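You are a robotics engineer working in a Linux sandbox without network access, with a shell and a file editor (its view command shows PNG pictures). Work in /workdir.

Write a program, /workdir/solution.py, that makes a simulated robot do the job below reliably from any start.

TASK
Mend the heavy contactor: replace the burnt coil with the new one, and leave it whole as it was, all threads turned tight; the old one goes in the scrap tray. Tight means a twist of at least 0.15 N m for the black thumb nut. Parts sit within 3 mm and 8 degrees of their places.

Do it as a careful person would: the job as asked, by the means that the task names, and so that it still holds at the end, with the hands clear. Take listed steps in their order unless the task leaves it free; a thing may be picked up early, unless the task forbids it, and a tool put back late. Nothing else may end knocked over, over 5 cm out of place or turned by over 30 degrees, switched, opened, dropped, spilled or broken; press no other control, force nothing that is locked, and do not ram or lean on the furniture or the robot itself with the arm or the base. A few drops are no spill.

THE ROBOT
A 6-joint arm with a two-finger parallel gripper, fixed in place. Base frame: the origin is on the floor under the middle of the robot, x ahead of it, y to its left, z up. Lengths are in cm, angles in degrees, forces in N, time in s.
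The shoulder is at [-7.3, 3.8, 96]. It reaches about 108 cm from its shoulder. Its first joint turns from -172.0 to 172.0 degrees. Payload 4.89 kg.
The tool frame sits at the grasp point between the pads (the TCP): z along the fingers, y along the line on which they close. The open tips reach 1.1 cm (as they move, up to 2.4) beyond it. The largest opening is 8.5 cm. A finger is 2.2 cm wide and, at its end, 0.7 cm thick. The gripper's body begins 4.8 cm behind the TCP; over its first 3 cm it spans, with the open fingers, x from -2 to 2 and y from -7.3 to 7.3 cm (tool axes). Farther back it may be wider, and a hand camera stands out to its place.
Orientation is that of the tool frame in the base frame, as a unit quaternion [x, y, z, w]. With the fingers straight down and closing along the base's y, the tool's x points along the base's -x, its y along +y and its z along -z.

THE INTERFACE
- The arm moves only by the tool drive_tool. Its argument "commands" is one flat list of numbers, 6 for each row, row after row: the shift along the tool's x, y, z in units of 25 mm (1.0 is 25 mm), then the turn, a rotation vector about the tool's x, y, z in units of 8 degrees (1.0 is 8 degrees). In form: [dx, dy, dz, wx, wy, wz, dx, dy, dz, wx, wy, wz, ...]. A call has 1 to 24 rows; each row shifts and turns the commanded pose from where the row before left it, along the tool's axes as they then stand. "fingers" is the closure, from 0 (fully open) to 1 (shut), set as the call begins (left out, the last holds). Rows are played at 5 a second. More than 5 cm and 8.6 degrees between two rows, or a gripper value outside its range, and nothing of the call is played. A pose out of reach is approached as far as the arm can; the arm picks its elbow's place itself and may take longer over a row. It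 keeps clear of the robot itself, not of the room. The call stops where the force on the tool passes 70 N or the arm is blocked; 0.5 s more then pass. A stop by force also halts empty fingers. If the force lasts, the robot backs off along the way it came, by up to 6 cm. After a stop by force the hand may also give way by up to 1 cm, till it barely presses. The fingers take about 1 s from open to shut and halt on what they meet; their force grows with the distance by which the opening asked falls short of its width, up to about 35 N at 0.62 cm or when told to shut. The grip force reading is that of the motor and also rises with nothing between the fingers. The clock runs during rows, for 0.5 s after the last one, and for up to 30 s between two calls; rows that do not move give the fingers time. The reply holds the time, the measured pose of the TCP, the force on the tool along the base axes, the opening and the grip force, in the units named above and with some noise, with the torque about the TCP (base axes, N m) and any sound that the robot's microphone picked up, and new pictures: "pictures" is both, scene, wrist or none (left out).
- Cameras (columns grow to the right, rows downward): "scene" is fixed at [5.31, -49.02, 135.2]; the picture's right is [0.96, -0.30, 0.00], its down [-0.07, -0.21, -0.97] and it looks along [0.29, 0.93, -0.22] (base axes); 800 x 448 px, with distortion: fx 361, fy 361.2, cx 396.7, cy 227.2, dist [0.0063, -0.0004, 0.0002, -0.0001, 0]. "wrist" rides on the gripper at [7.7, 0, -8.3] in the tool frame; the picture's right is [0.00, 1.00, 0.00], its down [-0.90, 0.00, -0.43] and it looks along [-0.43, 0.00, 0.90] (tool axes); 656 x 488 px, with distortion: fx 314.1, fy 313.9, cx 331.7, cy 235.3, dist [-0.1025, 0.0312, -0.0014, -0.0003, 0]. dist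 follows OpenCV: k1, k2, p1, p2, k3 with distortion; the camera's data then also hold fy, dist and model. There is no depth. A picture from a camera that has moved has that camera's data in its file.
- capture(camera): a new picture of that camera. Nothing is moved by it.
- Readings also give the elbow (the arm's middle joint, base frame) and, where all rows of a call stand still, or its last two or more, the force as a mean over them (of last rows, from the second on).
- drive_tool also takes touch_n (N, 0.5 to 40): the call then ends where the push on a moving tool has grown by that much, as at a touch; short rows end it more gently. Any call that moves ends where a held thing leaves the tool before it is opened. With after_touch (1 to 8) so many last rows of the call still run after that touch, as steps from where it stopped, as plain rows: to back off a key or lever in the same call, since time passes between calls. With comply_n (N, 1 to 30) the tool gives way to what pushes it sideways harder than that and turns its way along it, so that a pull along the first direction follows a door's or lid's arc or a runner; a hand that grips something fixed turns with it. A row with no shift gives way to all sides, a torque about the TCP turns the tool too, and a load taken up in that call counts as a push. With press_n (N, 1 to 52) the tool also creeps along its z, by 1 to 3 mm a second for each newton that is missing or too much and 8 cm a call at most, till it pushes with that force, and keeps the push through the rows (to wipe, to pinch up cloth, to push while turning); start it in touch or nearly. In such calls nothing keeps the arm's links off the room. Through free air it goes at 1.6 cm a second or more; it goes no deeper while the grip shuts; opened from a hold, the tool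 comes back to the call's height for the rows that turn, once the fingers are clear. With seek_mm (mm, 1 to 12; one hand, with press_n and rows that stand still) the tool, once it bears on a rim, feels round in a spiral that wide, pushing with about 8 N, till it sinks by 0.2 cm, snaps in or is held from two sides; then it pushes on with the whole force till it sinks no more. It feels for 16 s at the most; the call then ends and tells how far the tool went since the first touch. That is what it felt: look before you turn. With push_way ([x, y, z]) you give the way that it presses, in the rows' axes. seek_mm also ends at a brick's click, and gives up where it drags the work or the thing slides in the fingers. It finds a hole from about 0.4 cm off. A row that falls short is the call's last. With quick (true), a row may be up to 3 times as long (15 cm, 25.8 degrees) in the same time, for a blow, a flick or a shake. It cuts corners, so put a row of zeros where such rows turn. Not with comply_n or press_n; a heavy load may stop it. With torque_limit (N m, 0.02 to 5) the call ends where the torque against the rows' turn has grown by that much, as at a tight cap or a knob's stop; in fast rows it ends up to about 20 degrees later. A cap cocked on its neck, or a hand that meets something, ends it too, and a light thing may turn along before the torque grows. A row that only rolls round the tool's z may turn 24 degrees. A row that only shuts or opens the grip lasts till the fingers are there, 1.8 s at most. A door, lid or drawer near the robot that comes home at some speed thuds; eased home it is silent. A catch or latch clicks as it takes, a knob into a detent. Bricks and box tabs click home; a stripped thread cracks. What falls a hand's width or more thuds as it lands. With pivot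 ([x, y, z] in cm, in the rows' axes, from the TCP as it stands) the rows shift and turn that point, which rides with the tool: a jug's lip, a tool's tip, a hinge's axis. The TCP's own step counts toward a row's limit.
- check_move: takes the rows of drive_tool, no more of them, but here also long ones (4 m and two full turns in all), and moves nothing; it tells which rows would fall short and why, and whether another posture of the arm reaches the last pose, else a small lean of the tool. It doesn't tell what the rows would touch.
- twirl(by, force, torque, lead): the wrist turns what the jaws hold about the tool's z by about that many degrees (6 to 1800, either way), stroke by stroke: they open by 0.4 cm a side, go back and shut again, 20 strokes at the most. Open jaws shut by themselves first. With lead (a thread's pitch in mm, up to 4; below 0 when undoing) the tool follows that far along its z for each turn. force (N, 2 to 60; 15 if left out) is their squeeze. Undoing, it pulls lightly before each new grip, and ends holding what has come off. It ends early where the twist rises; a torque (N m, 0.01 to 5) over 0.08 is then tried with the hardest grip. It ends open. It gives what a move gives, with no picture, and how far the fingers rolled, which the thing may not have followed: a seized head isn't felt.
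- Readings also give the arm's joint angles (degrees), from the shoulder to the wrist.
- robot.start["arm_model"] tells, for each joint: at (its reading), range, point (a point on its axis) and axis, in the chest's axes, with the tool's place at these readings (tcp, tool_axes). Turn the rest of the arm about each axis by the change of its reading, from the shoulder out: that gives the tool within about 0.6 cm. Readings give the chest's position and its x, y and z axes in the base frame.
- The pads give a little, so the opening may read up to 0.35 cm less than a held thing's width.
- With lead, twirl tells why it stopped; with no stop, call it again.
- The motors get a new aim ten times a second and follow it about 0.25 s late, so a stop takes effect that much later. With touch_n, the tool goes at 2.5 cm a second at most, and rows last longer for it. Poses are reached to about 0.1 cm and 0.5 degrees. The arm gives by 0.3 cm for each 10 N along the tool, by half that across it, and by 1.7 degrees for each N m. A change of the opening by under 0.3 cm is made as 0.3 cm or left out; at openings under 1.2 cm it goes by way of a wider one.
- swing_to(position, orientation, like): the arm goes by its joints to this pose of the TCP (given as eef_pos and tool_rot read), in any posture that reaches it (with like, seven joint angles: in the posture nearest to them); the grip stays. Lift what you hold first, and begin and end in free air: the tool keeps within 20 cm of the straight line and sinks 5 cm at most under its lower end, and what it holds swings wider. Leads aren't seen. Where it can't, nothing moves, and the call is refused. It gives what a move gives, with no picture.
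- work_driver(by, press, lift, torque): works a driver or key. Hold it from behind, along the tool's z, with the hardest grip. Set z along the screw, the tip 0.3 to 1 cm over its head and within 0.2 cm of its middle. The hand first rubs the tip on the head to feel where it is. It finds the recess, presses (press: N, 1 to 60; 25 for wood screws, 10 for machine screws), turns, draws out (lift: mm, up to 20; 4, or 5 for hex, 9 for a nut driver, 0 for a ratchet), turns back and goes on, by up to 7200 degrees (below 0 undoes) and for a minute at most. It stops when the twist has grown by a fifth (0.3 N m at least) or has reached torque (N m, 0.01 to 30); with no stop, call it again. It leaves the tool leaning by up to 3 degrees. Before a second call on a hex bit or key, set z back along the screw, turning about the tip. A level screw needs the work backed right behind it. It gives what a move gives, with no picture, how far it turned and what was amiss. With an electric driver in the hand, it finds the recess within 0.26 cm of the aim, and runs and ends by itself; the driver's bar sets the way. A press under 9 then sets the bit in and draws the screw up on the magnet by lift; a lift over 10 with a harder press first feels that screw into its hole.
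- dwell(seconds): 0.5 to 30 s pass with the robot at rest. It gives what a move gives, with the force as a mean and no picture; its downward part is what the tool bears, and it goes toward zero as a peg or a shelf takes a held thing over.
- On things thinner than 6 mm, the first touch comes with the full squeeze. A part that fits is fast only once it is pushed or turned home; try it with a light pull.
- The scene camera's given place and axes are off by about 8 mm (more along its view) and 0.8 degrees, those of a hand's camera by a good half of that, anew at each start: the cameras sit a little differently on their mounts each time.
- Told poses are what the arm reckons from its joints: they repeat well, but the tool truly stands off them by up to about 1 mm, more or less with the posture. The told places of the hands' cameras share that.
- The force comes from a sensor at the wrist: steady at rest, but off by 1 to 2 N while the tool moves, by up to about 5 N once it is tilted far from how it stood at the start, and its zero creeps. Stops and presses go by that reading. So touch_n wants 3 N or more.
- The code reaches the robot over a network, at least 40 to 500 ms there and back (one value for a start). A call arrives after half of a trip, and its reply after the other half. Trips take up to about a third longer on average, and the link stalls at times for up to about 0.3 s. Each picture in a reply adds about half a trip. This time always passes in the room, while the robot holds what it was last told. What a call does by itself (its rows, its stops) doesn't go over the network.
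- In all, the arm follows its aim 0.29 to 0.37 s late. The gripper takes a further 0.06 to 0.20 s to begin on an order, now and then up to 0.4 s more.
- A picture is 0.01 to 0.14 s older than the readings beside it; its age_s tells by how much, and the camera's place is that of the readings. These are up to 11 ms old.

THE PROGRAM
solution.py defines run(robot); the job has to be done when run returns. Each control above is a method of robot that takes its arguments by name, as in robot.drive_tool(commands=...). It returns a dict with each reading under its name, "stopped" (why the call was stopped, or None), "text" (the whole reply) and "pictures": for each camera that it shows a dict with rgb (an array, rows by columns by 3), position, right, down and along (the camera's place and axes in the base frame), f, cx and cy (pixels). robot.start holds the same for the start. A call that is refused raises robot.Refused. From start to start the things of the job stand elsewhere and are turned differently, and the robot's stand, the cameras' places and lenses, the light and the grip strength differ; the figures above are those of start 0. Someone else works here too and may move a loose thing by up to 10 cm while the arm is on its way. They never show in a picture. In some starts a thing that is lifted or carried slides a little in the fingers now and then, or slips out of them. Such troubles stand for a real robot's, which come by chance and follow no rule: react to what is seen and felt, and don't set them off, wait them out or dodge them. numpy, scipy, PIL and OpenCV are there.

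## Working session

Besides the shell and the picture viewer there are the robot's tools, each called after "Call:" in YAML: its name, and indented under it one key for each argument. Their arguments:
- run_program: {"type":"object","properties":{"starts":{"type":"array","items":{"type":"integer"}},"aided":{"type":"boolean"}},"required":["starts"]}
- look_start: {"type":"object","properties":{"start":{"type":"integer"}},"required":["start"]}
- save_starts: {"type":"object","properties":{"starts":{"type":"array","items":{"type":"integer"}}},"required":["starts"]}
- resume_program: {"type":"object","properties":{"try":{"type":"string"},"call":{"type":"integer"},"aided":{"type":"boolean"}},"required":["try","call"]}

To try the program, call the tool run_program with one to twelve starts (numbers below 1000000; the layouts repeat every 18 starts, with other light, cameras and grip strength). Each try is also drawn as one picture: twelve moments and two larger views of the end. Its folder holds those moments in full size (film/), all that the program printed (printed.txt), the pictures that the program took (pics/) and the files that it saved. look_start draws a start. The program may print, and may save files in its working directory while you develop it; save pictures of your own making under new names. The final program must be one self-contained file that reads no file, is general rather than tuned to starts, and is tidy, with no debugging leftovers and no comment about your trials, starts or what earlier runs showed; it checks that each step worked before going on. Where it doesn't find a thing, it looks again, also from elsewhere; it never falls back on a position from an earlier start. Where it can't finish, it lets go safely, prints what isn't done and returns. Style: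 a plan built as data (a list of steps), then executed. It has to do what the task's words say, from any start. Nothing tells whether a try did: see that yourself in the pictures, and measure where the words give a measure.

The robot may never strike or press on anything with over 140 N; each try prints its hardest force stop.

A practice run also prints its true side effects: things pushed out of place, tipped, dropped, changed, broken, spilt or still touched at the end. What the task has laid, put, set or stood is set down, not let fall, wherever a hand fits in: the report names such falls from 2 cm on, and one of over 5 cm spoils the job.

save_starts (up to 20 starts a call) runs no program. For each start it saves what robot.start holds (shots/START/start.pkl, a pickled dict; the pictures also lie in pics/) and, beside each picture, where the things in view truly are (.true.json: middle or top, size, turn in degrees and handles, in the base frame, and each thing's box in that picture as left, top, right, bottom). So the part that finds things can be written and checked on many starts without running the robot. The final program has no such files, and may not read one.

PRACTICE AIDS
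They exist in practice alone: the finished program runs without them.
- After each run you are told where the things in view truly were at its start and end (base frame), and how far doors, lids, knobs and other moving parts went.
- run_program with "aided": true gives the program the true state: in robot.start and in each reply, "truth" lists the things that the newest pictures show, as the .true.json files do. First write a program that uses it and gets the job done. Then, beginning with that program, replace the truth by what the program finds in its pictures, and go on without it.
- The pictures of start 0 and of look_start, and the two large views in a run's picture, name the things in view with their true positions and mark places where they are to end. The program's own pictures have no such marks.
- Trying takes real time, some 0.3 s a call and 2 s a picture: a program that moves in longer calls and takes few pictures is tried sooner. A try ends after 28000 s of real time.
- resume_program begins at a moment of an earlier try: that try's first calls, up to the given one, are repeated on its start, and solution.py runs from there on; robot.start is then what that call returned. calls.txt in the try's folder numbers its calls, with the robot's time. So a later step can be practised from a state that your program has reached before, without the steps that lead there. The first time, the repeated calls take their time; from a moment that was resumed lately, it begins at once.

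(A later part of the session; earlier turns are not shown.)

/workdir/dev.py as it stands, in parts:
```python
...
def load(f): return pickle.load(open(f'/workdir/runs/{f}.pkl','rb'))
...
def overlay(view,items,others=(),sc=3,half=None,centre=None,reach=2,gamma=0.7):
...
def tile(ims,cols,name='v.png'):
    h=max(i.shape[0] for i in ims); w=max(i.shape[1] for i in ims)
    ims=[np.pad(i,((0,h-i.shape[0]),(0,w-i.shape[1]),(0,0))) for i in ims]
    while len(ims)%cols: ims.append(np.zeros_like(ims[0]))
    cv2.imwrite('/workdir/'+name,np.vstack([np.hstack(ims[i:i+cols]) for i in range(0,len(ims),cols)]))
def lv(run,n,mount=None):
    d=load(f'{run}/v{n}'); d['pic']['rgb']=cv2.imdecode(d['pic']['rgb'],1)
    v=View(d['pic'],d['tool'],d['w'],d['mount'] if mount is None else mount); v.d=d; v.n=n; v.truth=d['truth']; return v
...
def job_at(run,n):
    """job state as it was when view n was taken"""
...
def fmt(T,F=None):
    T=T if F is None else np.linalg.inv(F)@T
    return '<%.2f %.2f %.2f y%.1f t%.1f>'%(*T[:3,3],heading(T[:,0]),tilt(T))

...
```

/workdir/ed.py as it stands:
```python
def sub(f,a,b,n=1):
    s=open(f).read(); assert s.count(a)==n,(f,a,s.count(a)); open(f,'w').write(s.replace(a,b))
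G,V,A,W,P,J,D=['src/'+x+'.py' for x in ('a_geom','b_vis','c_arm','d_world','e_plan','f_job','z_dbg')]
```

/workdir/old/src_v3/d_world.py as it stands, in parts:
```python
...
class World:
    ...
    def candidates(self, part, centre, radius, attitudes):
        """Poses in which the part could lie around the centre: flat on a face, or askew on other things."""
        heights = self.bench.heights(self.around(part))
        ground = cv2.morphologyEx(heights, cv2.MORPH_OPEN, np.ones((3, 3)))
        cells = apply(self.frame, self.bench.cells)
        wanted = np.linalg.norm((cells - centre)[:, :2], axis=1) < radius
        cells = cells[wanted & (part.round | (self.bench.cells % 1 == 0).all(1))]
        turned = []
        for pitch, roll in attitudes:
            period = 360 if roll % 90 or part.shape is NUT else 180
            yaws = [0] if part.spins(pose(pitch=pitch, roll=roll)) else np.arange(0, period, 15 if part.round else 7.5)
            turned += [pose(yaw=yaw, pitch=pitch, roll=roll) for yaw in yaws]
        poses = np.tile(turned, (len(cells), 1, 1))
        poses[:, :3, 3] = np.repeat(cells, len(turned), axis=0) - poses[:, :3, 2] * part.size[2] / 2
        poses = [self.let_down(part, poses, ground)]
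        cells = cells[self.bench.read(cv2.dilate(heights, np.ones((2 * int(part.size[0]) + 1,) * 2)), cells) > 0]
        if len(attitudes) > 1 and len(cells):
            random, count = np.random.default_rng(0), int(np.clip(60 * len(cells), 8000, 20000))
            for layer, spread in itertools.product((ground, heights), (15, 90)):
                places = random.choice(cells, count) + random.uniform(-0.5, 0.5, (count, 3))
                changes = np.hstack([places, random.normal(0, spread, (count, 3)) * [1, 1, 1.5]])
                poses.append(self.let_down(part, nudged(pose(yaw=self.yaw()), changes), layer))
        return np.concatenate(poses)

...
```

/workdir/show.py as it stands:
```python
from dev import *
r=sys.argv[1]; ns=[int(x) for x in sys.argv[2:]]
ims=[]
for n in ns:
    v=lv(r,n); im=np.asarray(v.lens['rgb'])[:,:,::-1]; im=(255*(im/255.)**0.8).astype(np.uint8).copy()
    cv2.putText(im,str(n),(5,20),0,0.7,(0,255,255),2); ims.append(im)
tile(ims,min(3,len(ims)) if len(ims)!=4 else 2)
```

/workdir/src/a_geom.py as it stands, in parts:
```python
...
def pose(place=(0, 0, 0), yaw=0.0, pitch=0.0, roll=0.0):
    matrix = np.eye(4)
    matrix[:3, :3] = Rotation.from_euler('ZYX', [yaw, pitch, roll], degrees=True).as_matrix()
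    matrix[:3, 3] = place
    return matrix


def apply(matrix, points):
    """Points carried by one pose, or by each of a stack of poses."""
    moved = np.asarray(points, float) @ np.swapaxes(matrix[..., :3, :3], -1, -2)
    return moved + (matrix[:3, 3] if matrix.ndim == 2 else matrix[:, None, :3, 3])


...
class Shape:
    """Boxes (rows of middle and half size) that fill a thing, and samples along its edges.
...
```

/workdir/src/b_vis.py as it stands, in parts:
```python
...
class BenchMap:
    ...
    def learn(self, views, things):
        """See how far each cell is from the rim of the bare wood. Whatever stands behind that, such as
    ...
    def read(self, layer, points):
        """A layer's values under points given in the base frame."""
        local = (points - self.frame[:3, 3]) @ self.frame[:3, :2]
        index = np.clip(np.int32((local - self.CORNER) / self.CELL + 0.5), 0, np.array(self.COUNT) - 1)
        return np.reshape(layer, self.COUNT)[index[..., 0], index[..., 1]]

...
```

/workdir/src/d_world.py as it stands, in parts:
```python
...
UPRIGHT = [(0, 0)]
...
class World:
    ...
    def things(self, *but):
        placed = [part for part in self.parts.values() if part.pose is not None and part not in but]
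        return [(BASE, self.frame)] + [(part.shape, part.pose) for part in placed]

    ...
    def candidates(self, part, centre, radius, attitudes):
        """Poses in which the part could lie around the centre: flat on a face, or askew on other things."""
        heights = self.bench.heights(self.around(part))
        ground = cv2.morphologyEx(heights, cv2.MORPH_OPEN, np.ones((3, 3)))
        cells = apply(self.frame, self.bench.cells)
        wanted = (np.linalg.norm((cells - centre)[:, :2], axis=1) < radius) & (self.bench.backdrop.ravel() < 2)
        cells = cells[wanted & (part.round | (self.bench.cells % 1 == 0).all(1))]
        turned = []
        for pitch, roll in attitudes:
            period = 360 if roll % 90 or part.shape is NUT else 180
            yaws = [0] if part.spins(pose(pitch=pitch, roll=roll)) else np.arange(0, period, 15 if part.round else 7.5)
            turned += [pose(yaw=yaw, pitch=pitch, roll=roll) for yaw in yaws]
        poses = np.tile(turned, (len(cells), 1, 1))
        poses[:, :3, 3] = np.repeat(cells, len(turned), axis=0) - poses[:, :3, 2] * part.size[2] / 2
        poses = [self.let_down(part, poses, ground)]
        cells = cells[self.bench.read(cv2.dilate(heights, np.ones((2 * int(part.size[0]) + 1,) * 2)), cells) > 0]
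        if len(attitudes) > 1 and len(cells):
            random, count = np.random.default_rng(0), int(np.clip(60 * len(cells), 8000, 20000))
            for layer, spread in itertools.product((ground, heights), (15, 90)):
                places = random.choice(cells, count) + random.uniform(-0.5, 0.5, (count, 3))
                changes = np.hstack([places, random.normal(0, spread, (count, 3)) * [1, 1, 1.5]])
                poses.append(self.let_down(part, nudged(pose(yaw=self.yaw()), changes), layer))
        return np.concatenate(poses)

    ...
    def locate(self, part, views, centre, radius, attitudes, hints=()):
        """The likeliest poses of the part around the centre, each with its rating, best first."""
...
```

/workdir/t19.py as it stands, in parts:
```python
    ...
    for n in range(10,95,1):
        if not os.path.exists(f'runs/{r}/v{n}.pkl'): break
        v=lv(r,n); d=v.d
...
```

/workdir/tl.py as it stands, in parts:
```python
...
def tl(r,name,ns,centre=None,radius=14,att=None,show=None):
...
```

Call:
run_program:
  starts: [400,401,402,403,404,405,406,407,408,409]
  aided: true

```text
start 400: the program ran to its end; ended at 1241 s after 196 calls; force stops 0; side effects: none; picture: runs/018_start400/film.png
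truly, at the start (base frame, cm): new coil middle [82.7, 45.7, 75.7], turned 122.0 degrees; terminal head middle [67.2, 44.5, 82.2], turned -45.0 degrees; arc cover middle [67.2, 44.5, 84.1], turned -45.0 degrees; black thumb nut middle [63.6, 48.2, 85.5], turned -45.0 degrees; black thumb nut middle [70.8, 40.9, 85.5], turned -45.0 degrees; burnt coil middle [67.2, 44.5, 77.5], turned -45.0 degrees; scrap tray top [75.3, 27.2, 74.4], turned 135.0 degrees
truly, at the end (base frame, cm): new coil middle [67.2, 44.6, 77.5], turned 135.0 degrees; terminal head middle [67.2, 44.5, 82.2], turned -45.0 degrees; arc cover middle [67.2, 44.5, 84.1], turned -45.0 degrees; black thumb nut middle [63.6, 48.2, 85.5], turned 143.0 degrees; black thumb nut middle [70.8, 40.9, 85.5], turned 125.0 degrees; burnt coil middle [75.4, 27.2, 76.1], turned -45.0 degrees; scrap tray top [75.3, 27.2, 74.4], turned 135.0 degrees; scrap tray middle [75.3, 27.2, 75.3], turned -45.0 degrees; contactor leaflet middle [97.4, 59.5, 87.3], turned -51.0 degrees; switch cam middle [49.4, 84.7, 74.6], turned -45.0 degrees
The coil is replaced and the contactor is whole and tight again.

start 401: the program ran to its end; ended at 1644 s after 386 calls; force stops 0; side effects: none; picture: runs/018_start401/film.png
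truly, at the start (base frame, cm): new coil middle [81.0, 39.0, 75.7], turned -109.0 degrees; magnet carrier middle [67.2, 44.5, 80.8], turned -45.0 degrees; terminal head middle [67.2, 44.5, 82.2], turned -45.0 degrees; arc cover middle [67.2, 44.5, 84.1], turned -45.0 degrees; black thumb nut middle [63.6, 48.2, 85.5], turned -45.0 degrees; black thumb nut middle [70.8, 40.9, 85.5], turned -45.0 degrees; burnt coil middle [67.2, 44.5, 77.5], turned -45.0 degrees; scrap tray top [75.3, 27.2, 74.4], turned 135.0 degrees; scrap tray middle [75.3, 27.2, 75.3], turned -45.0 degrees
truly, at the end (base frame, cm): new coil middle [84.1, 37.5, 75.7], turned -135.0 degrees; return spring middle [56.5, 49.5, 75.1], turned -45.0 degrees; return spring middle [62.2, 55.1, 75.1], turned -31.0 degrees; magnet carrier middle [51.6, 46.0, 75.4], turned -45.0 degrees; terminal head middle [59.4, 35.3, 75.2], turned 135.0 degrees; arc cover middle [67.2, 57.3, 74.7], turned -45.0 degrees; black thumb nut middle [58.7, 53.1, 74.7], turned 135.0 degrees; black thumb nut middle [77.1, 13.3, 74.7], turned 139.0 degrees; burnt coil middle [75.3, 27.2, 76.1], turned -45.0 degrees; scrap tray top [75.7, 27.0, 74.4], turned 136.0 degrees; scrap tray middle [75.7, 27.0, 75.3], turned -44.0 degrees; contactor leaflet middle [91.0, 59.1, 87.3], turned -57.0 degrees; grey plug middle [96.1, 27.2, 74.6], turned -45.0 degrees; grey lead middle [88.7, 16.5, 74.3]
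Stopped at "fit new coil": the part would not get to its place.
Not done: fit new coil; fit right spring; fit left spring; fit magnet carrier; fit terminal head; fit arc cover; fit right nut; tighten right nut; fit left nut; tighten left nut; check contactor

start 402: the program ran to its end; ended at 1531 s after 249 calls; force stops 0; side effects: none; picture: runs/018_start402/film.png
truly, at the start (base frame, cm): new coil middle [54.0, 71.4, 75.7], turned 73.0 degrees; terminal head middle [46.0, 65.8, 82.2], turned -45.0 degrees; arc cover middle [46.0, 65.8, 84.1], turned -45.0 degrees; black thumb nut middle [42.4, 69.4, 85.5], turned -45.0 degrees; black thumb nut middle [49.6, 62.2, 85.5], turned -45.0 degrees; burnt coil middle [46.0, 65.8, 77.5], turned -45.0 degrees; scrap tray top [54.1, 48.4, 74.4], turned 135.0 degrees
truly, at the end (base frame, cm): new coil middle [45.9, 65.8, 77.5], turned 135.0 degrees; terminal head middle [45.9, 65.8, 82.2], turned -45.0 degrees; arc cover middle [46.0, 65.7, 84.1], turned -45.0 degrees; black thumb nut middle [42.4, 69.4, 85.5], turned -67.0 degrees; black thumb nut middle [49.6, 62.2, 85.5], turned 143.0 degrees; burnt coil middle [54.1, 48.4, 76.1], turned -45.0 degrees; scrap tray top [54.1, 48.4, 74.4], turned 135.0 degrees; scrap tray middle [54.1, 48.4, 75.3], turned -45.0 degrees; contactor leaflet middle [75.9, 79.1, 87.3], turned -56.0 degrees; switch cam middle [28.1, 105.9, 74.6], turned -45.0 degrees
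The coil is replaced and the contactor is whole and tight again.

start 403: the program ran to its end; ended at 1236 s after 226 calls; force stops 0; side effects: none; picture: runs/018_start403/film.png
truly, at the start (base frame, cm): new coil middle [73.9, -20.0, 75.7], turned 52.0 degrees; terminal head middle [64.0, -11.0, 82.2], turned -90.0 degrees; arc cover middle [64.0, -11.0, 84.1], turned -90.0 degrees; black thumb nut middle [64.0, -5.9, 85.5], turned -90.0 degrees; black thumb nut middle [64.0, -16.1, 85.5], turned -90.0 degrees; burnt coil middle [64.0, -11.0, 77.5], turned -90.0 degrees; scrap tray top [57.5, -29.0, 74.4], turned 90.0 degrees; grey lead middle [59.4, -46.1, 74.3]; scrap tray middle [57.5, -29.0, 75.3], turned -90.0 degrees
truly, at the end (base frame, cm): new coil middle [64.1, -11.0, 77.5], turned 90.0 degrees; return spring middle [71.4, -24.8, 74.7], turned -130.0 degrees; return spring middle [64.0, -13.0, 79.7], turned -47.0 degrees; magnet carrier middle [68.5, -28.2, 75.4], turned -88.0 degrees; terminal head middle [75.1, -7.0, 75.2], turned -90.0 degrees; arc cover middle [51.2, -10.0, 74.7], turned -90.0 degrees; black thumb nut middle [54.0, -0.1, 74.7], turned -16.0 degrees; black thumb nut middle [55.0, -19.0, 74.7], turned -88.0 degrees; burnt coil middle [57.5, -29.0, 76.1], turned -90.0 degrees; scrap tray top [57.5, -29.0, 74.4], turned 90.0 degrees; scrap tray middle [57.5, -29.0, 75.3], turned -90.0 degrees; contactor leaflet middle [94.6, -16.6, 87.3], turned -99.0 degrees; grey plug middle [72.2, -43.7, 74.6], turned -90.0 degrees; grey lead middle [59.4, -46.1, 74.3]; grey plug middle [72.2, -48.5, 74.6], turned -90.0 degrees; red plug middle [72.2, -53.9, 74.6], turned -90.0 degrees
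Stopped at "fit left spring": the hand has no room to get at the part.
Not done: fit left spring; fit magnet carrier; fit terminal head; fit arc cover; fit right nut; tighten right nut; fit left nut; tighten left nut; check contactor

start 404: the program ran to its end; ended at 1922 s after 362 calls; force stops 0; side effects: none; picture: runs/018_start404/film.png
truly, at the start (base frame, cm): new coil middle [41.8, -77.9, 75.7], turned 86.0 degrees; terminal head middle [44.5, -60.1, 82.2], turned -135.0 degrees; arc cover middle [44.5, -60.1, 84.1], turned -135.0 degrees; black thumb nut middle [48.1, -56.5, 85.5], turned -135.0 degrees; black thumb nut middle [40.9, -63.7, 85.5], turned -135.0 degrees; burnt coil middle [44.5, -60.1, 77.5], turned -135.0 degrees; scrap tray top [28.7, -72.7, 74.4], turned 134.0 degrees; grey lead middle [16.4, -81.7, 74.3]
truly, at the end (base frame, cm): new coil middle [44.5, -60.2, 77.5], turned 45.0 degrees; terminal head middle [44.5, -60.1, 82.2], turned -135.0 degrees; arc cover middle [44.6, -60.1, 84.1], turned -135.0 degrees; black thumb nut middle [48.1, -56.5, 85.5], turned -30.0 degrees; black thumb nut middle [40.9, -63.7, 85.5], turned 170.0 degrees; burnt coil middle [28.6, -72.7, 76.1], turned -136.0 degrees; scrap tray top [28.6, -72.7, 74.4], turned 134.0 degrees; scrap tray middle [28.6, -72.7, 75.3], turned -46.0 degrees; contactor leaflet middle [60.2, -87.4, 87.3], turned -145.0 degrees; switch cam middle [84.7, -42.3, 74.6], turned -135.0 degrees
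The coil is replaced and the contactor is whole and tight again.

start 405: the program ran to its end; ended at 1774 s after 309 calls; force stops 0; side effects: none; picture: runs/018_start405/film.png
truly, at the start (base frame, cm): new coil middle [80.2, -19.1, 75.7], turned 117.0 degrees; terminal head middle [69.0, -16.0, 82.2], turned -90.0 degrees; arc cover middle [69.0, -16.0, 84.1], turned -90.0 degrees; black thumb nut middle [69.0, -10.9, 85.5], turned -90.0 degrees; black thumb nut middle [69.0, -21.1, 85.5], turned -90.0 degrees; burnt coil middle [69.0, -16.0, 77.5], turned -90.0 degrees; scrap tray top [62.5, -34.0, 74.4], turned 90.0 degrees; scrap tray middle [62.5, -34.0, 75.3], turned -90.0 degrees
truly, at the end (base frame, cm): new coil middle [69.0, -16.0, 77.5], turned 90.0 degrees; terminal head middle [69.0, -16.1, 82.2], turned -90.0 degrees; arc cover middle [69.0, -16.0, 84.1], turned -90.0 degrees; black thumb nut middle [69.0, -10.9, 85.5], turned 167.0 degrees; black thumb nut middle [69.0, -21.1, 85.5], turned -134.0 degrees; burnt coil middle [62.8, -33.9, 76.1], turned -92.0 degrees; scrap tray top [62.9, -33.9, 74.4], turned 88.0 degrees; scrap tray middle [62.9, -33.9, 75.3], turned -92.0 degrees; contactor leaflet middle [101.5, -19.9, 87.3], turned -78.0 degrees; switch cam middle [84.8, 25.0, 74.6], turned -90.0 degrees
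The coil is replaced and the contactor is whole and tight again.

start 406: the program ran to its end; ended at 518 s after 61 calls; force stops 0; side effects: hc nut on the floor; picture: runs/018_start406/film.png
truly, at the start (base frame, cm): new coil middle [75.7, -50.0, 75.7], turned -111.0 degrees; terminal head middle [58.7, -53.0, 82.2], turned -135.0 degrees; arc cover middle [58.7, -53.0, 84.1], turned -135.0 degrees; black thumb nut middle [62.3, -49.4, 85.5], turned -135.0 degrees; black thumb nut middle [55.1, -56.6, 85.5], turned -135.0 degrees; burnt coil middle [58.7, -53.0, 77.5], turned -135.0 degrees; scrap tray top [46.4, -68.6, 74.4], turned -46.0 degrees; grey lead middle [30.6, -74.6, 74.3]; scrap tray middle [46.4, -68.6, 75.3], turned 134.0 degrees; red lead middle [23.4, -81.8, 74.3]; grey plug middle [41.4, -82.0, 74.6], turned -135.0 degrees; grey plug middle [38.0, -85.3, 74.6], turned -135.0 degrees
truly, at the end (base frame, cm): new coil middle [75.7, -50.0, 75.7], turned -111.0 degrees; terminal head middle [58.7, -53.0, 82.2], turned -135.0 degrees; arc cover middle [58.7, -53.0, 84.1], turned -135.0 degrees; black thumb nut middle [55.1, -56.6, 85.5], turned -135.0 degrees; burnt coil middle [58.7, -53.0, 77.5], turned -135.0 degrees; scrap tray top [46.4, -68.6, 74.4], turned -46.0 degrees; grey plug middle [38.0, -85.3, 74.6], turned -135.0 degrees; grey plug middle [41.4, -82.0, 74.6], turned -135.0 degrees; red plug middle [34.2, -89.2, 74.6], turned -135.0 degrees; red plug middle [30.8, -92.6, 74.6], turned -135.0 degrees; grey lead middle [30.6, -74.6, 74.3]; red lead middle [23.4, -81.8, 74.3]; brown plug middle [26.9, -96.4, 74.6], turned -135.0 degrees; scrap tray middle [46.4, -68.6, 75.3], turned 134.0 degrees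; brown plug middle [23.5, -99.8, 74.6], turned -135.0 degrees; brown lead middle [16.2, -89.0, 74.3]
Stopped at "take_out left nut": the part is nowhere to be seen.
Not done: take_out left nut; take_out right nut; take_out arc cover; take_out terminal head; take_out magnet carrier; take_out left spring; take_out right spring; scrap burnt coil; fit new coil; fit right spring; fit left spring; fit magnet carrier; fit terminal head; fit arc cover; fit right nut; tighten right nut; fit left nut; tighten left nut; check contactor

start 407: the program ran to its end; ended at 174 s after 32 calls; force stops 0; side effects: none; picture: runs/018_start407/film.png
truly, at the start (base frame, cm): new coil middle [17.9, 54.0, 75.7], turned -56.0 degrees; terminal head middle [21.0, 64.0, 82.2], turned 0.0 degrees; arc cover middle [21.0, 64.0, 84.1], turned 0.0 degrees; black thumb nut middle [15.9, 64.0, 85.5], turned 0.0 degrees; black thumb nut middle [26.1, 64.0, 85.5], turned 0.0 degrees; burnt coil middle [21.0, 64.0, 77.5], turned 0.0 degrees; scrap tray top [33.8, 74.0, 74.4], turned 26.0 degrees
truly, at the end (base frame, cm): new coil middle [17.9, 54.0, 75.7], turned -56.0 degrees; terminal head middle [21.0, 64.0, 82.2], turned 0.0 degrees; arc cover middle [21.0, 64.0, 84.1], turned 0.0 degrees; black thumb nut middle [15.9, 64.0, 85.5], turned 0.0 degrees; black thumb nut middle [26.1, 64.0, 85.5], turned 0.0 degrees; burnt coil middle [21.0, 64.0, 77.5], turned 0.0 degrees; scrap tray top [33.8, 74.0, 74.4], turned 26.0 degrees; grey lead middle [56.1, 59.4, 74.3]; grey plug middle [53.7, 72.2, 74.6], turned 0.0 degrees; grey plug middle [58.5, 72.2, 74.6], turned 0.0 degrees; red plug middle [63.9, 72.2, 74.6], turned 0.0 degrees; red lead middle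 [66.3, 59.4, 74.3]; red plug middle [68.7, 72.2, 74.6], turned 0.0 degrees; scrap tray middle [33.8, 74.0, 75.3], turned -154.0 degrees; brown plug middle [74.1, 72.2, 74.6], turned 0.0 degrees; brown lead middle [76.5, 59.4, 74.3]
Stopped at "measure contactor": the scrap tray is nowhere to be seen.
Not done: measure contactor; take_out left nut; take_out right nut; take_out arc cover; take_out terminal head; take_out magnet carrier; take_out left spring; take_out right spring; scrap burnt coil; fit new coil; fit right spring; fit left spring; fit magnet carrier; fit terminal head; fit arc cover; fit right nut; tighten right nut; fit left nut; tighten left nut; check contactor

start 408: the program ran to its end; ended at 1138 s after 162 calls; force stops 0; side effects: hc nut on the floor; picture: runs/018_start408/film.png
truly, at the start (base frame, cm): new coil middle [64.8, 40.4, 75.7], turned -75.0 degrees; magnet carrier middle [38.9, 51.6, 80.8], turned -45.0 degrees; terminal head middle [38.9, 51.6, 82.2], turned -45.0 degrees; arc cover middle [38.9, 51.6, 84.1], turned -45.0 degrees; black thumb nut middle [35.3, 55.2, 85.5], turned -45.0 degrees; black thumb nut middle [42.5, 48.0, 85.5], turned -45.0 degrees; burnt coil middle [38.9, 51.6, 77.5], turned -45.0 degrees; scrap tray top [47.0, 34.3, 74.4], turned 135.0 degrees
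truly, at the end (base frame, cm): new coil middle [64.8, 40.4, 75.7], turned -75.0 degrees; magnet carrier middle [38.9, 51.6, 80.8], turned -45.0 degrees; terminal head middle [38.9, 51.6, 82.2], turned -45.0 degrees; arc cover middle [38.9, 51.6, 84.1], turned -45.0 degrees; black thumb nut middle [42.5, 48.0, 85.5], turned -45.0 degrees; burnt coil middle [38.9, 51.6, 77.5], turned -45.0 degrees; scrap tray top [47.0, 34.3, 74.4], turned 135.0 degrees; grey plug middle [67.8, 34.3, 74.6], turned -45.0 degrees; grey plug middle [71.2, 30.9, 74.6], turned -45.0 degrees; red plug middle [75.0, 27.1, 74.6], turned -45.0 degrees; red plug middle [78.4, 23.7, 74.6], turned -45.0 degrees; grey lead middle [60.5, 23.5, 74.3]; brown plug middle [82.2, 19.9, 74.6], turned -45.0 degrees; red lead middle [67.7, 16.3, 74.3]; scrap tray middle [47.0, 34.3, 75.3], turned -45.0 degrees; contactor leaflet middle [68.1, 66.0, 87.3], turned -49.0 degrees
Stopped at "take_out left nut": the part is nowhere to be seen.
Not done: take_out left nut; take_out right nut; take_out arc cover; take_out terminal head; take_out magnet carrier; take_out left spring; take_out right spring; scrap burnt coil; fit new coil; fit right spring; fit left spring; fit magnet carrier; fit terminal head; fit arc cover; fit right nut; tighten right nut; fit left nut; tighten left nut; check contactor

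start 409: the program ran to its end; ended at 957 s after 141 calls; force stops 0; side effects: none; picture: runs/018_start409/film.png
truly, at the start (base frame, cm): new coil middle [47.5, 67.9, 75.7], turned 32.0 degrees; terminal head middle [31.8, 65.8, 82.2], turned -45.0 degrees; arc cover middle [31.8, 65.8, 84.1], turned -45.0 degrees; black thumb nut middle [28.2, 69.4, 85.5], turned -45.0 degrees; black thumb nut middle [35.4, 62.2, 85.5], turned -45.0 degrees; burnt coil middle [31.8, 65.8, 77.5], turned -45.0 degrees; scrap tray top [41.4, 52.8, 74.4], turned 180.0 degrees
truly, at the end (base frame, cm): new coil middle [47.7, 67.9, 75.7], turned 33.0 degrees; return spring middle [30.4, 67.2, 79.7], turned -45.0 degrees; return spring middle [33.2, 64.3, 79.7], turned -45.0 degrees; magnet carrier middle [39.5, 69.8, 75.9], turned -29.0 degrees; terminal head middle [24.0, 58.0, 75.2], turned -45.0 degrees; arc cover middle [37.7, 76.2, 74.7], turned -39.0 degrees; black thumb nut middle [18.3, 67.9, 74.7], turned -43.0 degrees; black thumb nut middle [43.9, 62.3, 74.7], turned -92.0 degrees; burnt coil middle [31.8, 65.8, 77.5], turned -45.0 degrees; scrap tray top [41.4, 52.8, 74.4], turned 180.0 degrees; grey lead middle [53.4, 37.7, 74.3]; grey plug middle [60.7, 48.4, 74.6], turned -45.0 degrees; grey plug middle [64.1, 45.0, 74.6], turned -45.0 degrees; red plug middle [68.0, 41.2, 74.6], turned -45.0 degrees; red lead middle [60.6, 30.5, 74.3]; scrap tray middle [41.4, 52.8, 75.3], turned 0.0 degrees
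Stopped at "take_out magnet carrier": the part is nowhere to be seen.
Not done: take_out magnet carrier; take_out left spring; take_out right spring; scrap burnt coil; fit new coil; fit right spring; fit left spring; fit magnet carrier; fit terminal head; fit arc cover; fit right nut; tighten right nut; fit left nut; tighten left nut; check contactor
```

```bash
cd /workdir; cut -c1-170 runs/018_start407/log.txt | head -14; python3 show.py 018_start407 3 9 10 11
```

```text
    0.0 >> find contactor
   15.4 >> measure contactor
   67.1    feel_height [ 0.   0.  10.8] 3.50 = -0.25 
   67.1    locate scrap tray [v3 v4 v5 v6] = [] (10.6s)
   67.1    inspect scrap tray = False 
   67.1 >> search scrap tray
   99.9    locate scrap tray [v12 v13 v14 v15] = [] (9.5s)
   99.9    inspect scrap tray = False 
  126.4    locate scrap tray [v16 v17 v18 v19] = [[<12.86 7.64 0.00 y116 t0> 0.46]] (8.5s)
  144.1    locate scrap tray [v20 v21] = [[<12.90 7.55 0.00 y116 t0> 0.42]] (2.6s)
  144.1    inspect scrap tray = False (2.9s)
  151.6    locate scrap tray [v22] = [] (2.1s)
  151.6    inspect scrap tray = False 
  167.5    locate scrap tray [v23 v24] = [] (3.8s)
```

View /workdir/v.png

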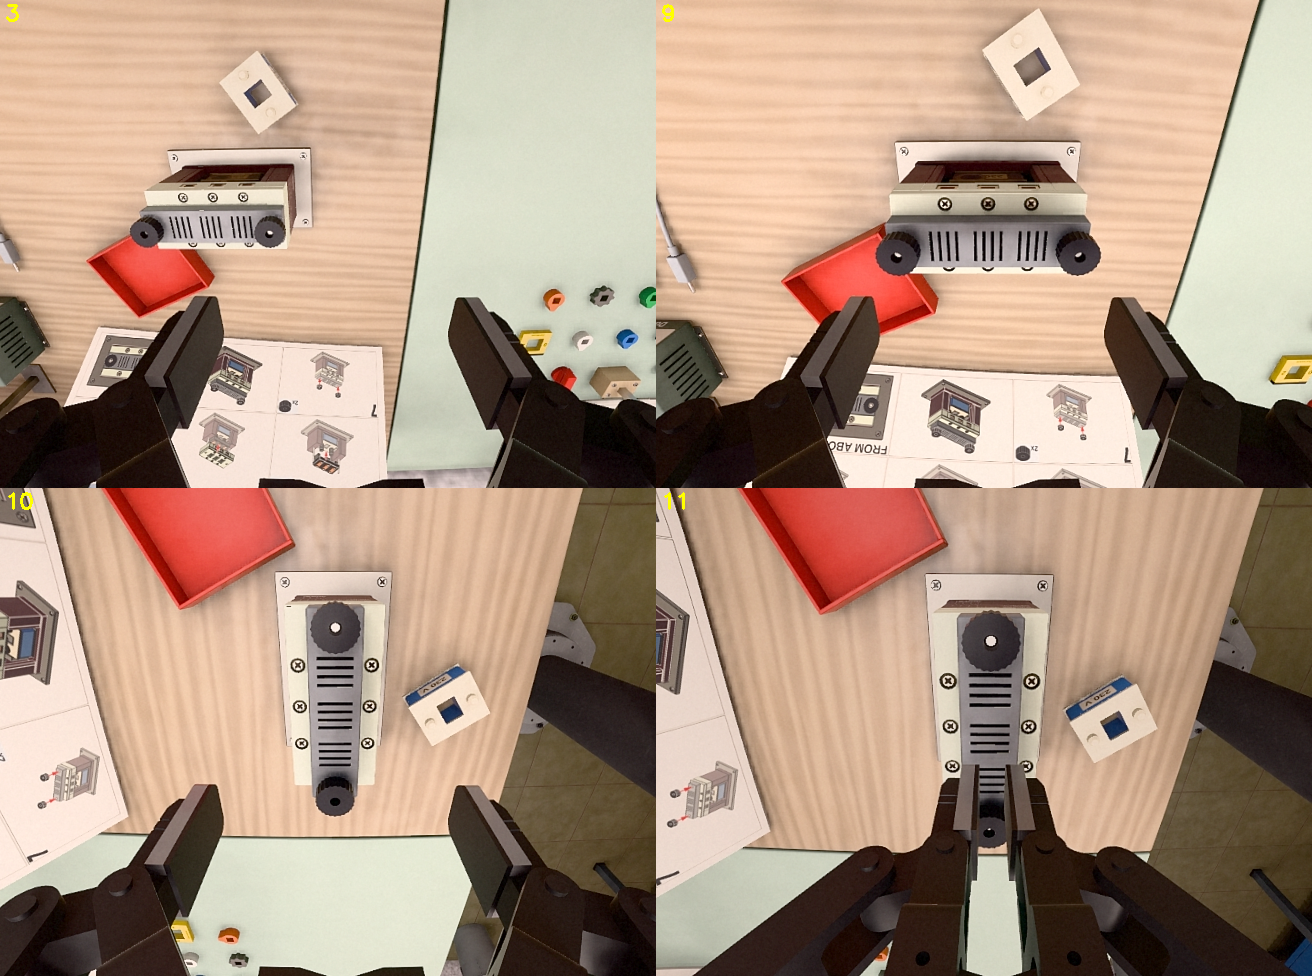

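```bash
cd /workdir && cat > t31.py <<'E'
from dev import *
r=sys.argv[1]; j=job_at(r,12); w=j.world; w.survey=None
V=[v for v in (lv(r,n,j.arm.mount) for n in range(12)) if v.d['frame'] is not None][:8]
w.bench.learn(V,w.things()); print('backdrop at tray',w.bench.read(w.bench.backdrop,apply(w.frame,(12.8,10,0))))
print([(fmt(T,w.frame),s) for T,s in w.locate(w.tray,V[:4],w.frame[:3,3],34,UPRIGHT)[:1]])
E
python3 t31.py 018_start407; python3 - <<'E'
from ed import *
sub(W,"""        wanted = (np.linalg.norm((cells - centre)[:, :2], axis=1) < radius) & (self.bench.backdrop.ravel() < 2)
""","""        wanted = np.linalg.norm((cells - centre)[:, :2], axis=1) < radius
        if self.survey:
            wanted &= self.bench.backdrop.ravel() < 2
""")
E
python3 t31.py 018_start407; echo; awk '/>> fit new/{f=1} f' runs/018_start401/log.txt | grep -vE 'search|inspect|locate' | cut -c1-150 | head -36
```

```text
no survey [Errno 2] No such file or directory: '/workdir/runs/018_start407/v25.pkl'
backdrop at tray 13.5
[]
no survey [Errno 2] No such file or directory: '/workdir/runs/018_start407/v25.pkl'
backdrop at tray 13.5
[('<12.80 10.00 0.00 y26.2 t0.0>', np.float64(0.979512735433999))]

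 1186.2 >> fit new coil
 1186.2    shift new coil <13.69 5.92 0.00 y116 t0> seat call 238
 1186.2    choose_grasp new coil seat = Grasp(<13.69 5.92 2.55 y-64 t180> w4.6 o6.2 -> <-0.00 0.00 1.80 y180 t0> seat) 
 1193.4    fit_level new coil <13.69 5.92 0.00 y116 t0> v105 = [<13.72 5.94 0.00 y116 t0> 0.84] 
 1197.5    fit_level new coil <13.72 5.94 0.00 y116 t0> v106 = [<13.73 5.88 0.00 y116 t0> 0.90] 
 1199.2    pick new coil = True 
 1203.6    ! TEST DROP new coil <-0.05 -0.02 8.42 y180 t0>
 1203.6    carry <-0.00 0.00 1.80 y180 t0> = False 
 1203.6 >> put_aside
 1234.0    shift new coil <-0.98 11.14 3.38 y128 t162> seat call 251
 1234.0    choose_grasp new coil seat = Grasp(<-0.74 11.34 2.96 y38 t172> w5.8 o7.4 -> <16.00 7.00 3.50 y90 t180> bench) (2.7s)
 1245.0    fit_level new coil <-0.98 11.14 3.38 y128 t162> v111 = [<-1.00 11.15 3.38 y129 t162> 0.73] 
 1248.6    fit_level new coil <-1.00 11.15 3.38 y129 t162> v112 = [<-1.00 11.14 3.38 y128 t162> 0.75] 
 1250.3    pick new coil = True 
 1253.5    carry <16.00 7.00 3.50 y90 t180> = True 
 1257.1      feel_down True short -0.02 slide 0.00 xy [0.06 0.02] F [-0.6, -0.6, -2.4] w 5.79
 1257.1    set_down <16.00 7.00 3.50 y90 t180> bench = True 
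 1259.8    fit_level new coil <16.02 7.06 3.50 y90 t180> v113 = [<16.08 7.04 3.50 y90 t180> 0.81] 
 1264.5    shift new coil <16.08 7.04 3.50 y90 t180> seat call 260
 1264.5    choose_grasp new coil seat = Grasp(<16.08 7.04 3.25 y-90 t180> w4.6 o6.2 -> <16.00 7.00 3.50 y90 t180> bench) (3.8s)
 1273.2    fit_level new coil <16.08 7.04 3.50 y90 t180> v115 = [<16.20 9.10 3.50 y78 t180> 0.15] 
 1273.2    pick new coil = False 
 1298.4    shift new coil <24.05 3.27 3.39 y90 t160> seat call 267
 1298.4    choose_grasp new coil seat = Grasp(<24.01 3.11 3.27 y-93 t159> w4.6 o6.2 -> <17.00 7.00 3.50 y90 t180> bench) (4.7s)
 1312.5    fit_level new coil <24.05 3.27 3.39 y90 t160> v120 = [<24.10 3.26 3.39 y90 t160> 0.81] 
 1316.2    fit_level new coil <24.10 3.26 3.39 y90 t160> v121 = [<24.10 3.22 3.39 y90 t160> 0.72] 
 1317.9    pick new coil = True 
 1320.2    carry <17.00 7.00 3.50 y90 t180> = True 
 1323.8      feel_down True short -0.04 slide 0.00 xy [-0.   -0.01] F [-0.7, -1.6, -1.8] w 4.61
 1323.8    set_down <17.00 7.00 3.50 y90 t180> bench = True 
 1326.5    fit_level new coil <17.01 7.00 3.50 y90 t180> v122 = [<17.01 7.04 3.50 y90 t180> 0.75] 
 1331.4    shift new coil <17.01 7.04 3.50 y90 t180> seat call 276
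 1331.4    choose_grasp new coil seat = Grasp(<17.01 7.04 3.25 y90 t180> w4.6 o6.2 -> <17.00 7.00 3.50 y90 t180> bench) (3.5s)
 1342.9    fit_level new coil <17.01 7.04 3.50 y90 t180> v124 = [<16.99 7.07 3.50 y90 t180> 0.84] 
 1346.9    fit_level new coil <16.99 7.07 3.50 y90 t180> v125 = [<17.00 7.07 3.50 y89 t180> 0.76] 
 1348.6    pick new coil = True 
```

```bash
cd /workdir && tail -9 runs/018_start403/log.txt | cut -c1-160; echo; grep -E 'DROP|heard|locate|choose|!' runs/018_start406/log.txt | awk '$1>130' | cut -c1-150 | head -8; echo;  grep -E 'DROP|heard|choose|!|pick|feel_down' runs/018_start408/log.txt | awk '$1>130' | cut -c1-150 | head -40; echo; awk '/take_out magnet/{f=1} f' runs/018_start409/log.txt | grep -E 'DROP|locate' | cut -c1-150 | head -20
```

```text
 1198.9 >> put_aside
 1202.3 >> search left spring
 1213.5    locate left spring [v98 v99] = [[<13.09 6.34 0.70 y-33 t90> 0.91] [<13.18 6.51 0.69 y-35 t90> 0.91]] (6.1s)
 1228.3    locate left spring [v100 v101] = [[<13.14 6.33 0.69 y-35 t90> 0.77] [<14.61 8.18 0.67 y137 t90> 0.76]] (4.1s)
 1228.3    inspect left spring = True (4.5s)
 1228.3    search left spring = True (10.9s)
 1228.3    shift left spring <13.14 6.33 0.69 y145 t90> seat call 225
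 1228.3    choose_grasp left spring seat = None (1.9s)
 1236.2 END frame [ 63.99 -11.04  74.02] -90.08 mount [-0.03  0.06  0.63 -0.03  0.29  0.42]

  297.1    ! call 25 it has come off its thread and is still held <-5.05 0.04 14.77 y51 t179> w 2.4
  304.0    ! heard thud, thud
  304.0    ! TEST DROP left nut <11.03 0.03 7.87 y0 t0>
  317.9    locate left nut [v15 v16] = [] (7.3s)
  340.6    locate left nut [v17 v18 v19] = [] (21.3s)
  377.3    locate left nut [v20 v21 v22 v23] = [[<14.16 2.47 0.96 y149 t57> 0.80] [<14.33 3.23 1.59 y-104 t72> 0.57]] (24.6s)
  413.4    locate left nut [v24 v25] = [] (3.9s)
  429.1    locate left nut [v26 v27] = [[<-21.31 -16.94 1.10 y90 t90> 0.54] [<-21.31 -16.94 1.10 y-90 t90> 0.54]] (12.6s)

  309.8    ! call 28 it has come off its thread and is still held <-5.13 -0.02 14.81 y70 t180> w 2.4
  312.2    pick left nut = True 
  315.5    ! heard thud
  315.5    ! TEST DROP left nut <-8.52 -4.04 9.50 y30 t0>
  318.3    ! heard thud
  470.8    choose_grasp left nut bench = Grasp(<-18.93 -16.80 2.77 y0 t156> w2.4 o4.0 -> <-12.00 -10.00 0.00 y135 t0> bench) (1.3s)
  481.2    pick left nut = False 
  688.2    choose_grasp left nut bench = Grasp(<42.79 8.17 2.61 y-1 t172> w2.4 o4.0 -> <15.32 10.84 1.15 y103 t90> bench) (2.3s)
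  698.9    pick left nut = False 
  872.1    choose_grasp left nut bench = Grasp(<-18.32 -17.25 2.20 y-180 t116> w2.4 o4.0 -> <-12.00 -10.00 0.00 y135 t0> bench) (2.2s)
  883.2    pick left nut = False 

  740.0    ! TEST DROP magnet carrier <-0.01 4.81 9.74 y0 t0>
  753.1    locate magnet carrier [v45 v46] = [[<2.72 7.83 3.32 y-164 t161> 0.60] [<2.43 8.81 2.78 y-165 t90> 0.44]] (7.7s)
  770.4    locate magnet carrier [v47 v48] = [[<2.74 7.85 3.27 y-164 t162> 0.57] [<2.74 7.85 3.27 y-164 t162> 0.56]] (4.0s)
  783.8    locate magnet carrier [v49 v50] = [[<2.73 7.86 3.25 y-164 t162> 0.51]] (4.0s)
  801.9    locate magnet carrier [v51 v52 v53] = [[<2.73 7.84 3.30 y-164 t160> 0.59] [<3.44 5.54 1.98 y-163 t90> 0.44]] (19.9s)
  833.1    locate magnet carrier [v54 v55] = [[<2.76 7.78 3.26 y-164 t160> 0.49] [<2.76 7.78 3.26 y16 t160> 0.49]] (4.6s)
  864.6    locate magnet carrier [v56 v57 v58 v59] = [[<2.73 7.86 3.30 y-164 t162> 0.56]] (26.2s)
  900.4    locate magnet carrier [v60 v61] = [[<2.73 7.88 3.32 y-164 t162> 0.54] [<2.73 7.88 3.32 y16 t162> 0.54]] (4.3s)
  916.0    locate magnet carrier [v62 v63] = [] (11.3s)
  942.5    locate magnet carrier [v64 v65] = [] (12.5s)
```

```bash
cd /workdir; cat > t32.py <<'E'
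from dev import *
ims=[]
def add(r,name,n,T,half=90,sc=2):
    j=job_at(r,n); w=j.world; p=w.parts[name]; v=lv(r,n); T=w.frame@T
    im=overlay(v,[(p.shape,T)],w.things(p),sc=sc,half=(half,half)); cv2.putText(im,f'{r[-3:]} {n}',(5,20),0,0.7,(0,255,255),2); ims.append(im)
    raw=overlay(v,[(Shape(p.shape.boxes),T)],[],sc=sc,half=(half,half)); ims.append(raw)
from tl import tl
res=tl('018_start409','magnet carrier',(47,48),(2.7,7.8,0),3); j=job_at('018_start409',48); T=np.linalg.inv(j.world.frame)@res[0][0]
add('018_start409','magnet carrier',47,T); add('018_start409','magnet carrier',48,T)
add('018_start403','left spring',100,pose((13.14,6.33,0.69),145,0,90))
add('018_start406','left nut',22,pose((14.16,2.47,0.96),149,0,57))
tile(ims,4)
for r in ('018_start408',):
    for n in range(14,45):
        d=load(f'{r}/v{n}'); F=np.linalg.inv(d['frame']); print(n,round(d['time']),[apply(F,t['centre']).round(1).tolist() for t in d['truth'] or [] if 'nut' in t['name'] and t['centre'][2]<84],end='; ')
E
python3 t32.py; grep -E 'locate|inspect' runs/018_start408/log.txt | awk '$1>130 && $1<700' | cut -c1-130
```

```text
doubts [] 018_start409 magnet carrier (47, 48) 3.9s <2.74 7.85 3.27 y-163.7 t161.8>0.57 <3.08 7.93 3.28 y16.6 t160.8>0.47
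14 124 []; 15 322 [[-28.1, -6.8, -72.8]]; 16 327 [[-28.1, -6.8, -72.8]]; 17 337 [[-28.1, -6.8, -72.8]]; 18 340 [[-28.1, -6.8, -72.8]]; 19 347 [[-28.1, -6.8, -72.8]]; 20 360 [[-28.1, -6.8, -72.8]]; 21 396 [[-28.1, -6.8, -72.8]]; 22 400 [[-28.1, -6.8, -72.8]]; 23 404 [[-28.1, -6.8, -72.8]]; 24 430 [[-28.1, -6.8, -72.8]]; 25 437 [[-28.1, -6.8, -72.8]]; 26 451 [[-28.1, -6.8, -72.8]]; 27 458 [[-28.1, -6.8, -72.8]]; 28 464 [[-28.1, -6.8, -72.8]]; 29 471 [[-28.1, -6.8, -72.8]]; 30 481 [[-28.1, -6.8, -72.8]]; 31 487 [[-28.1, -6.8, -72.8]]; 32 494 [[-28.1, -6.8, -72.8]]; 33 504 [[-28.1, -6.8, -72.8]]; 34 507 [[-28.1, -6.8, -72.8]]; 35 514 [[-28.1, -6.8, -72.8]]; 36 527 [[-28.1, -6.8, -72.8]]; 37 561 [[-28.1, -6.8, -72.8]]; 38 566 [[-28.1, -6.8, -72.8]]; 39 570 [[-28.1, -6.8, -72.8]]; 40 592 [[-28.1, -6.8, -72.8]]; 41 600 [[-28.1, -6.8, -72.8]]; 42 607 [[-28.1, -6.8, -72.8]]; 43 614 [[-28.1, -6.8, -72.8]]; 44 628 [[-28.1, -6.8, -72.8]];   326.8    locate left nut [v15 v16] = [] (8.0s)
  326.8    inspect left nut = False 
  359.9    locate left nut [v17 v18 v19 v20] = [] (26.1s)
  359.9    inspect left nut = False 
  404.1    locate left nut [v21 v22 v23] = [] (20.8s)
  404.1    inspect left nut = False 
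  436.8    locate left nut [v24 v25] = [[<-21.21 -17.01 1.10 y89 t90> 0.51] [<-21.21 -17.01 1.10 y-91 t90> 0.51]] (10.8s)
  458.2    locate left nut [v26 v27] = [[<-21.11 -14.24 1.11 y90 t90> 0.47]] (3.1s)
  470.8    locate left nut [v28 v29] = [[<-21.08 -16.82 1.11 y90 t90> 0.65] [<-21.08 -16.79 1.15 y90 t90> 0.65]] (3.3s)
  470.8    inspect left nut = True (7.0s)
  493.9    locate left nut [v31 v32] = [] (5.7s)
  493.9    inspect left nut = False 
  526.6    locate left nut [v33 v34 v35 v36] = [] (25.2s)
  526.6    inspect left nut = False 
  569.8    locate left nut [v37 v38 v39] = [[<13.23 17.21 1.10 y86 t90> 0.44]] (19.2s)
  599.5    locate left nut [v40 v41] = [] (2.8s)
  599.5    inspect left nut = False (3.2s)
  614.2    locate left nut [v42 v43] = [[<-21.40 -16.78 1.11 y96 t90> 0.51] [<-21.40 -16.75 1.12 y-86 t90> 0.50]] (10.2s)
  634.9    locate left nut [v44 v45] = [[<-21.11 -14.15 1.10 y91 t90> 0.56] [<-21.11 -14.18 1.12 y-90 t90> 0.55]] (2.9s)
  647.5    locate left nut [v46 v47] = [[<-21.08 -7.89 1.14 y-89 t90> 0.56]] (3.0s)
  647.5    inspect left nut = False (6.6s)
  665.3    locate left nut [v48 v49] = [[<42.04 8.19 0.83 y-92 t75> 0.83] [<41.68 7.52 1.94 y86 t74> 0.71]] (12.6s)
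  688.2    locate left nut [v50 v51] = [[<41.90 8.19 1.26 y90 t96> 0.63] [<41.90 8.20 1.27 y94 t96> 0.62]] (3.0s)
  688.2    inspect left nut = True (3.3s)
```

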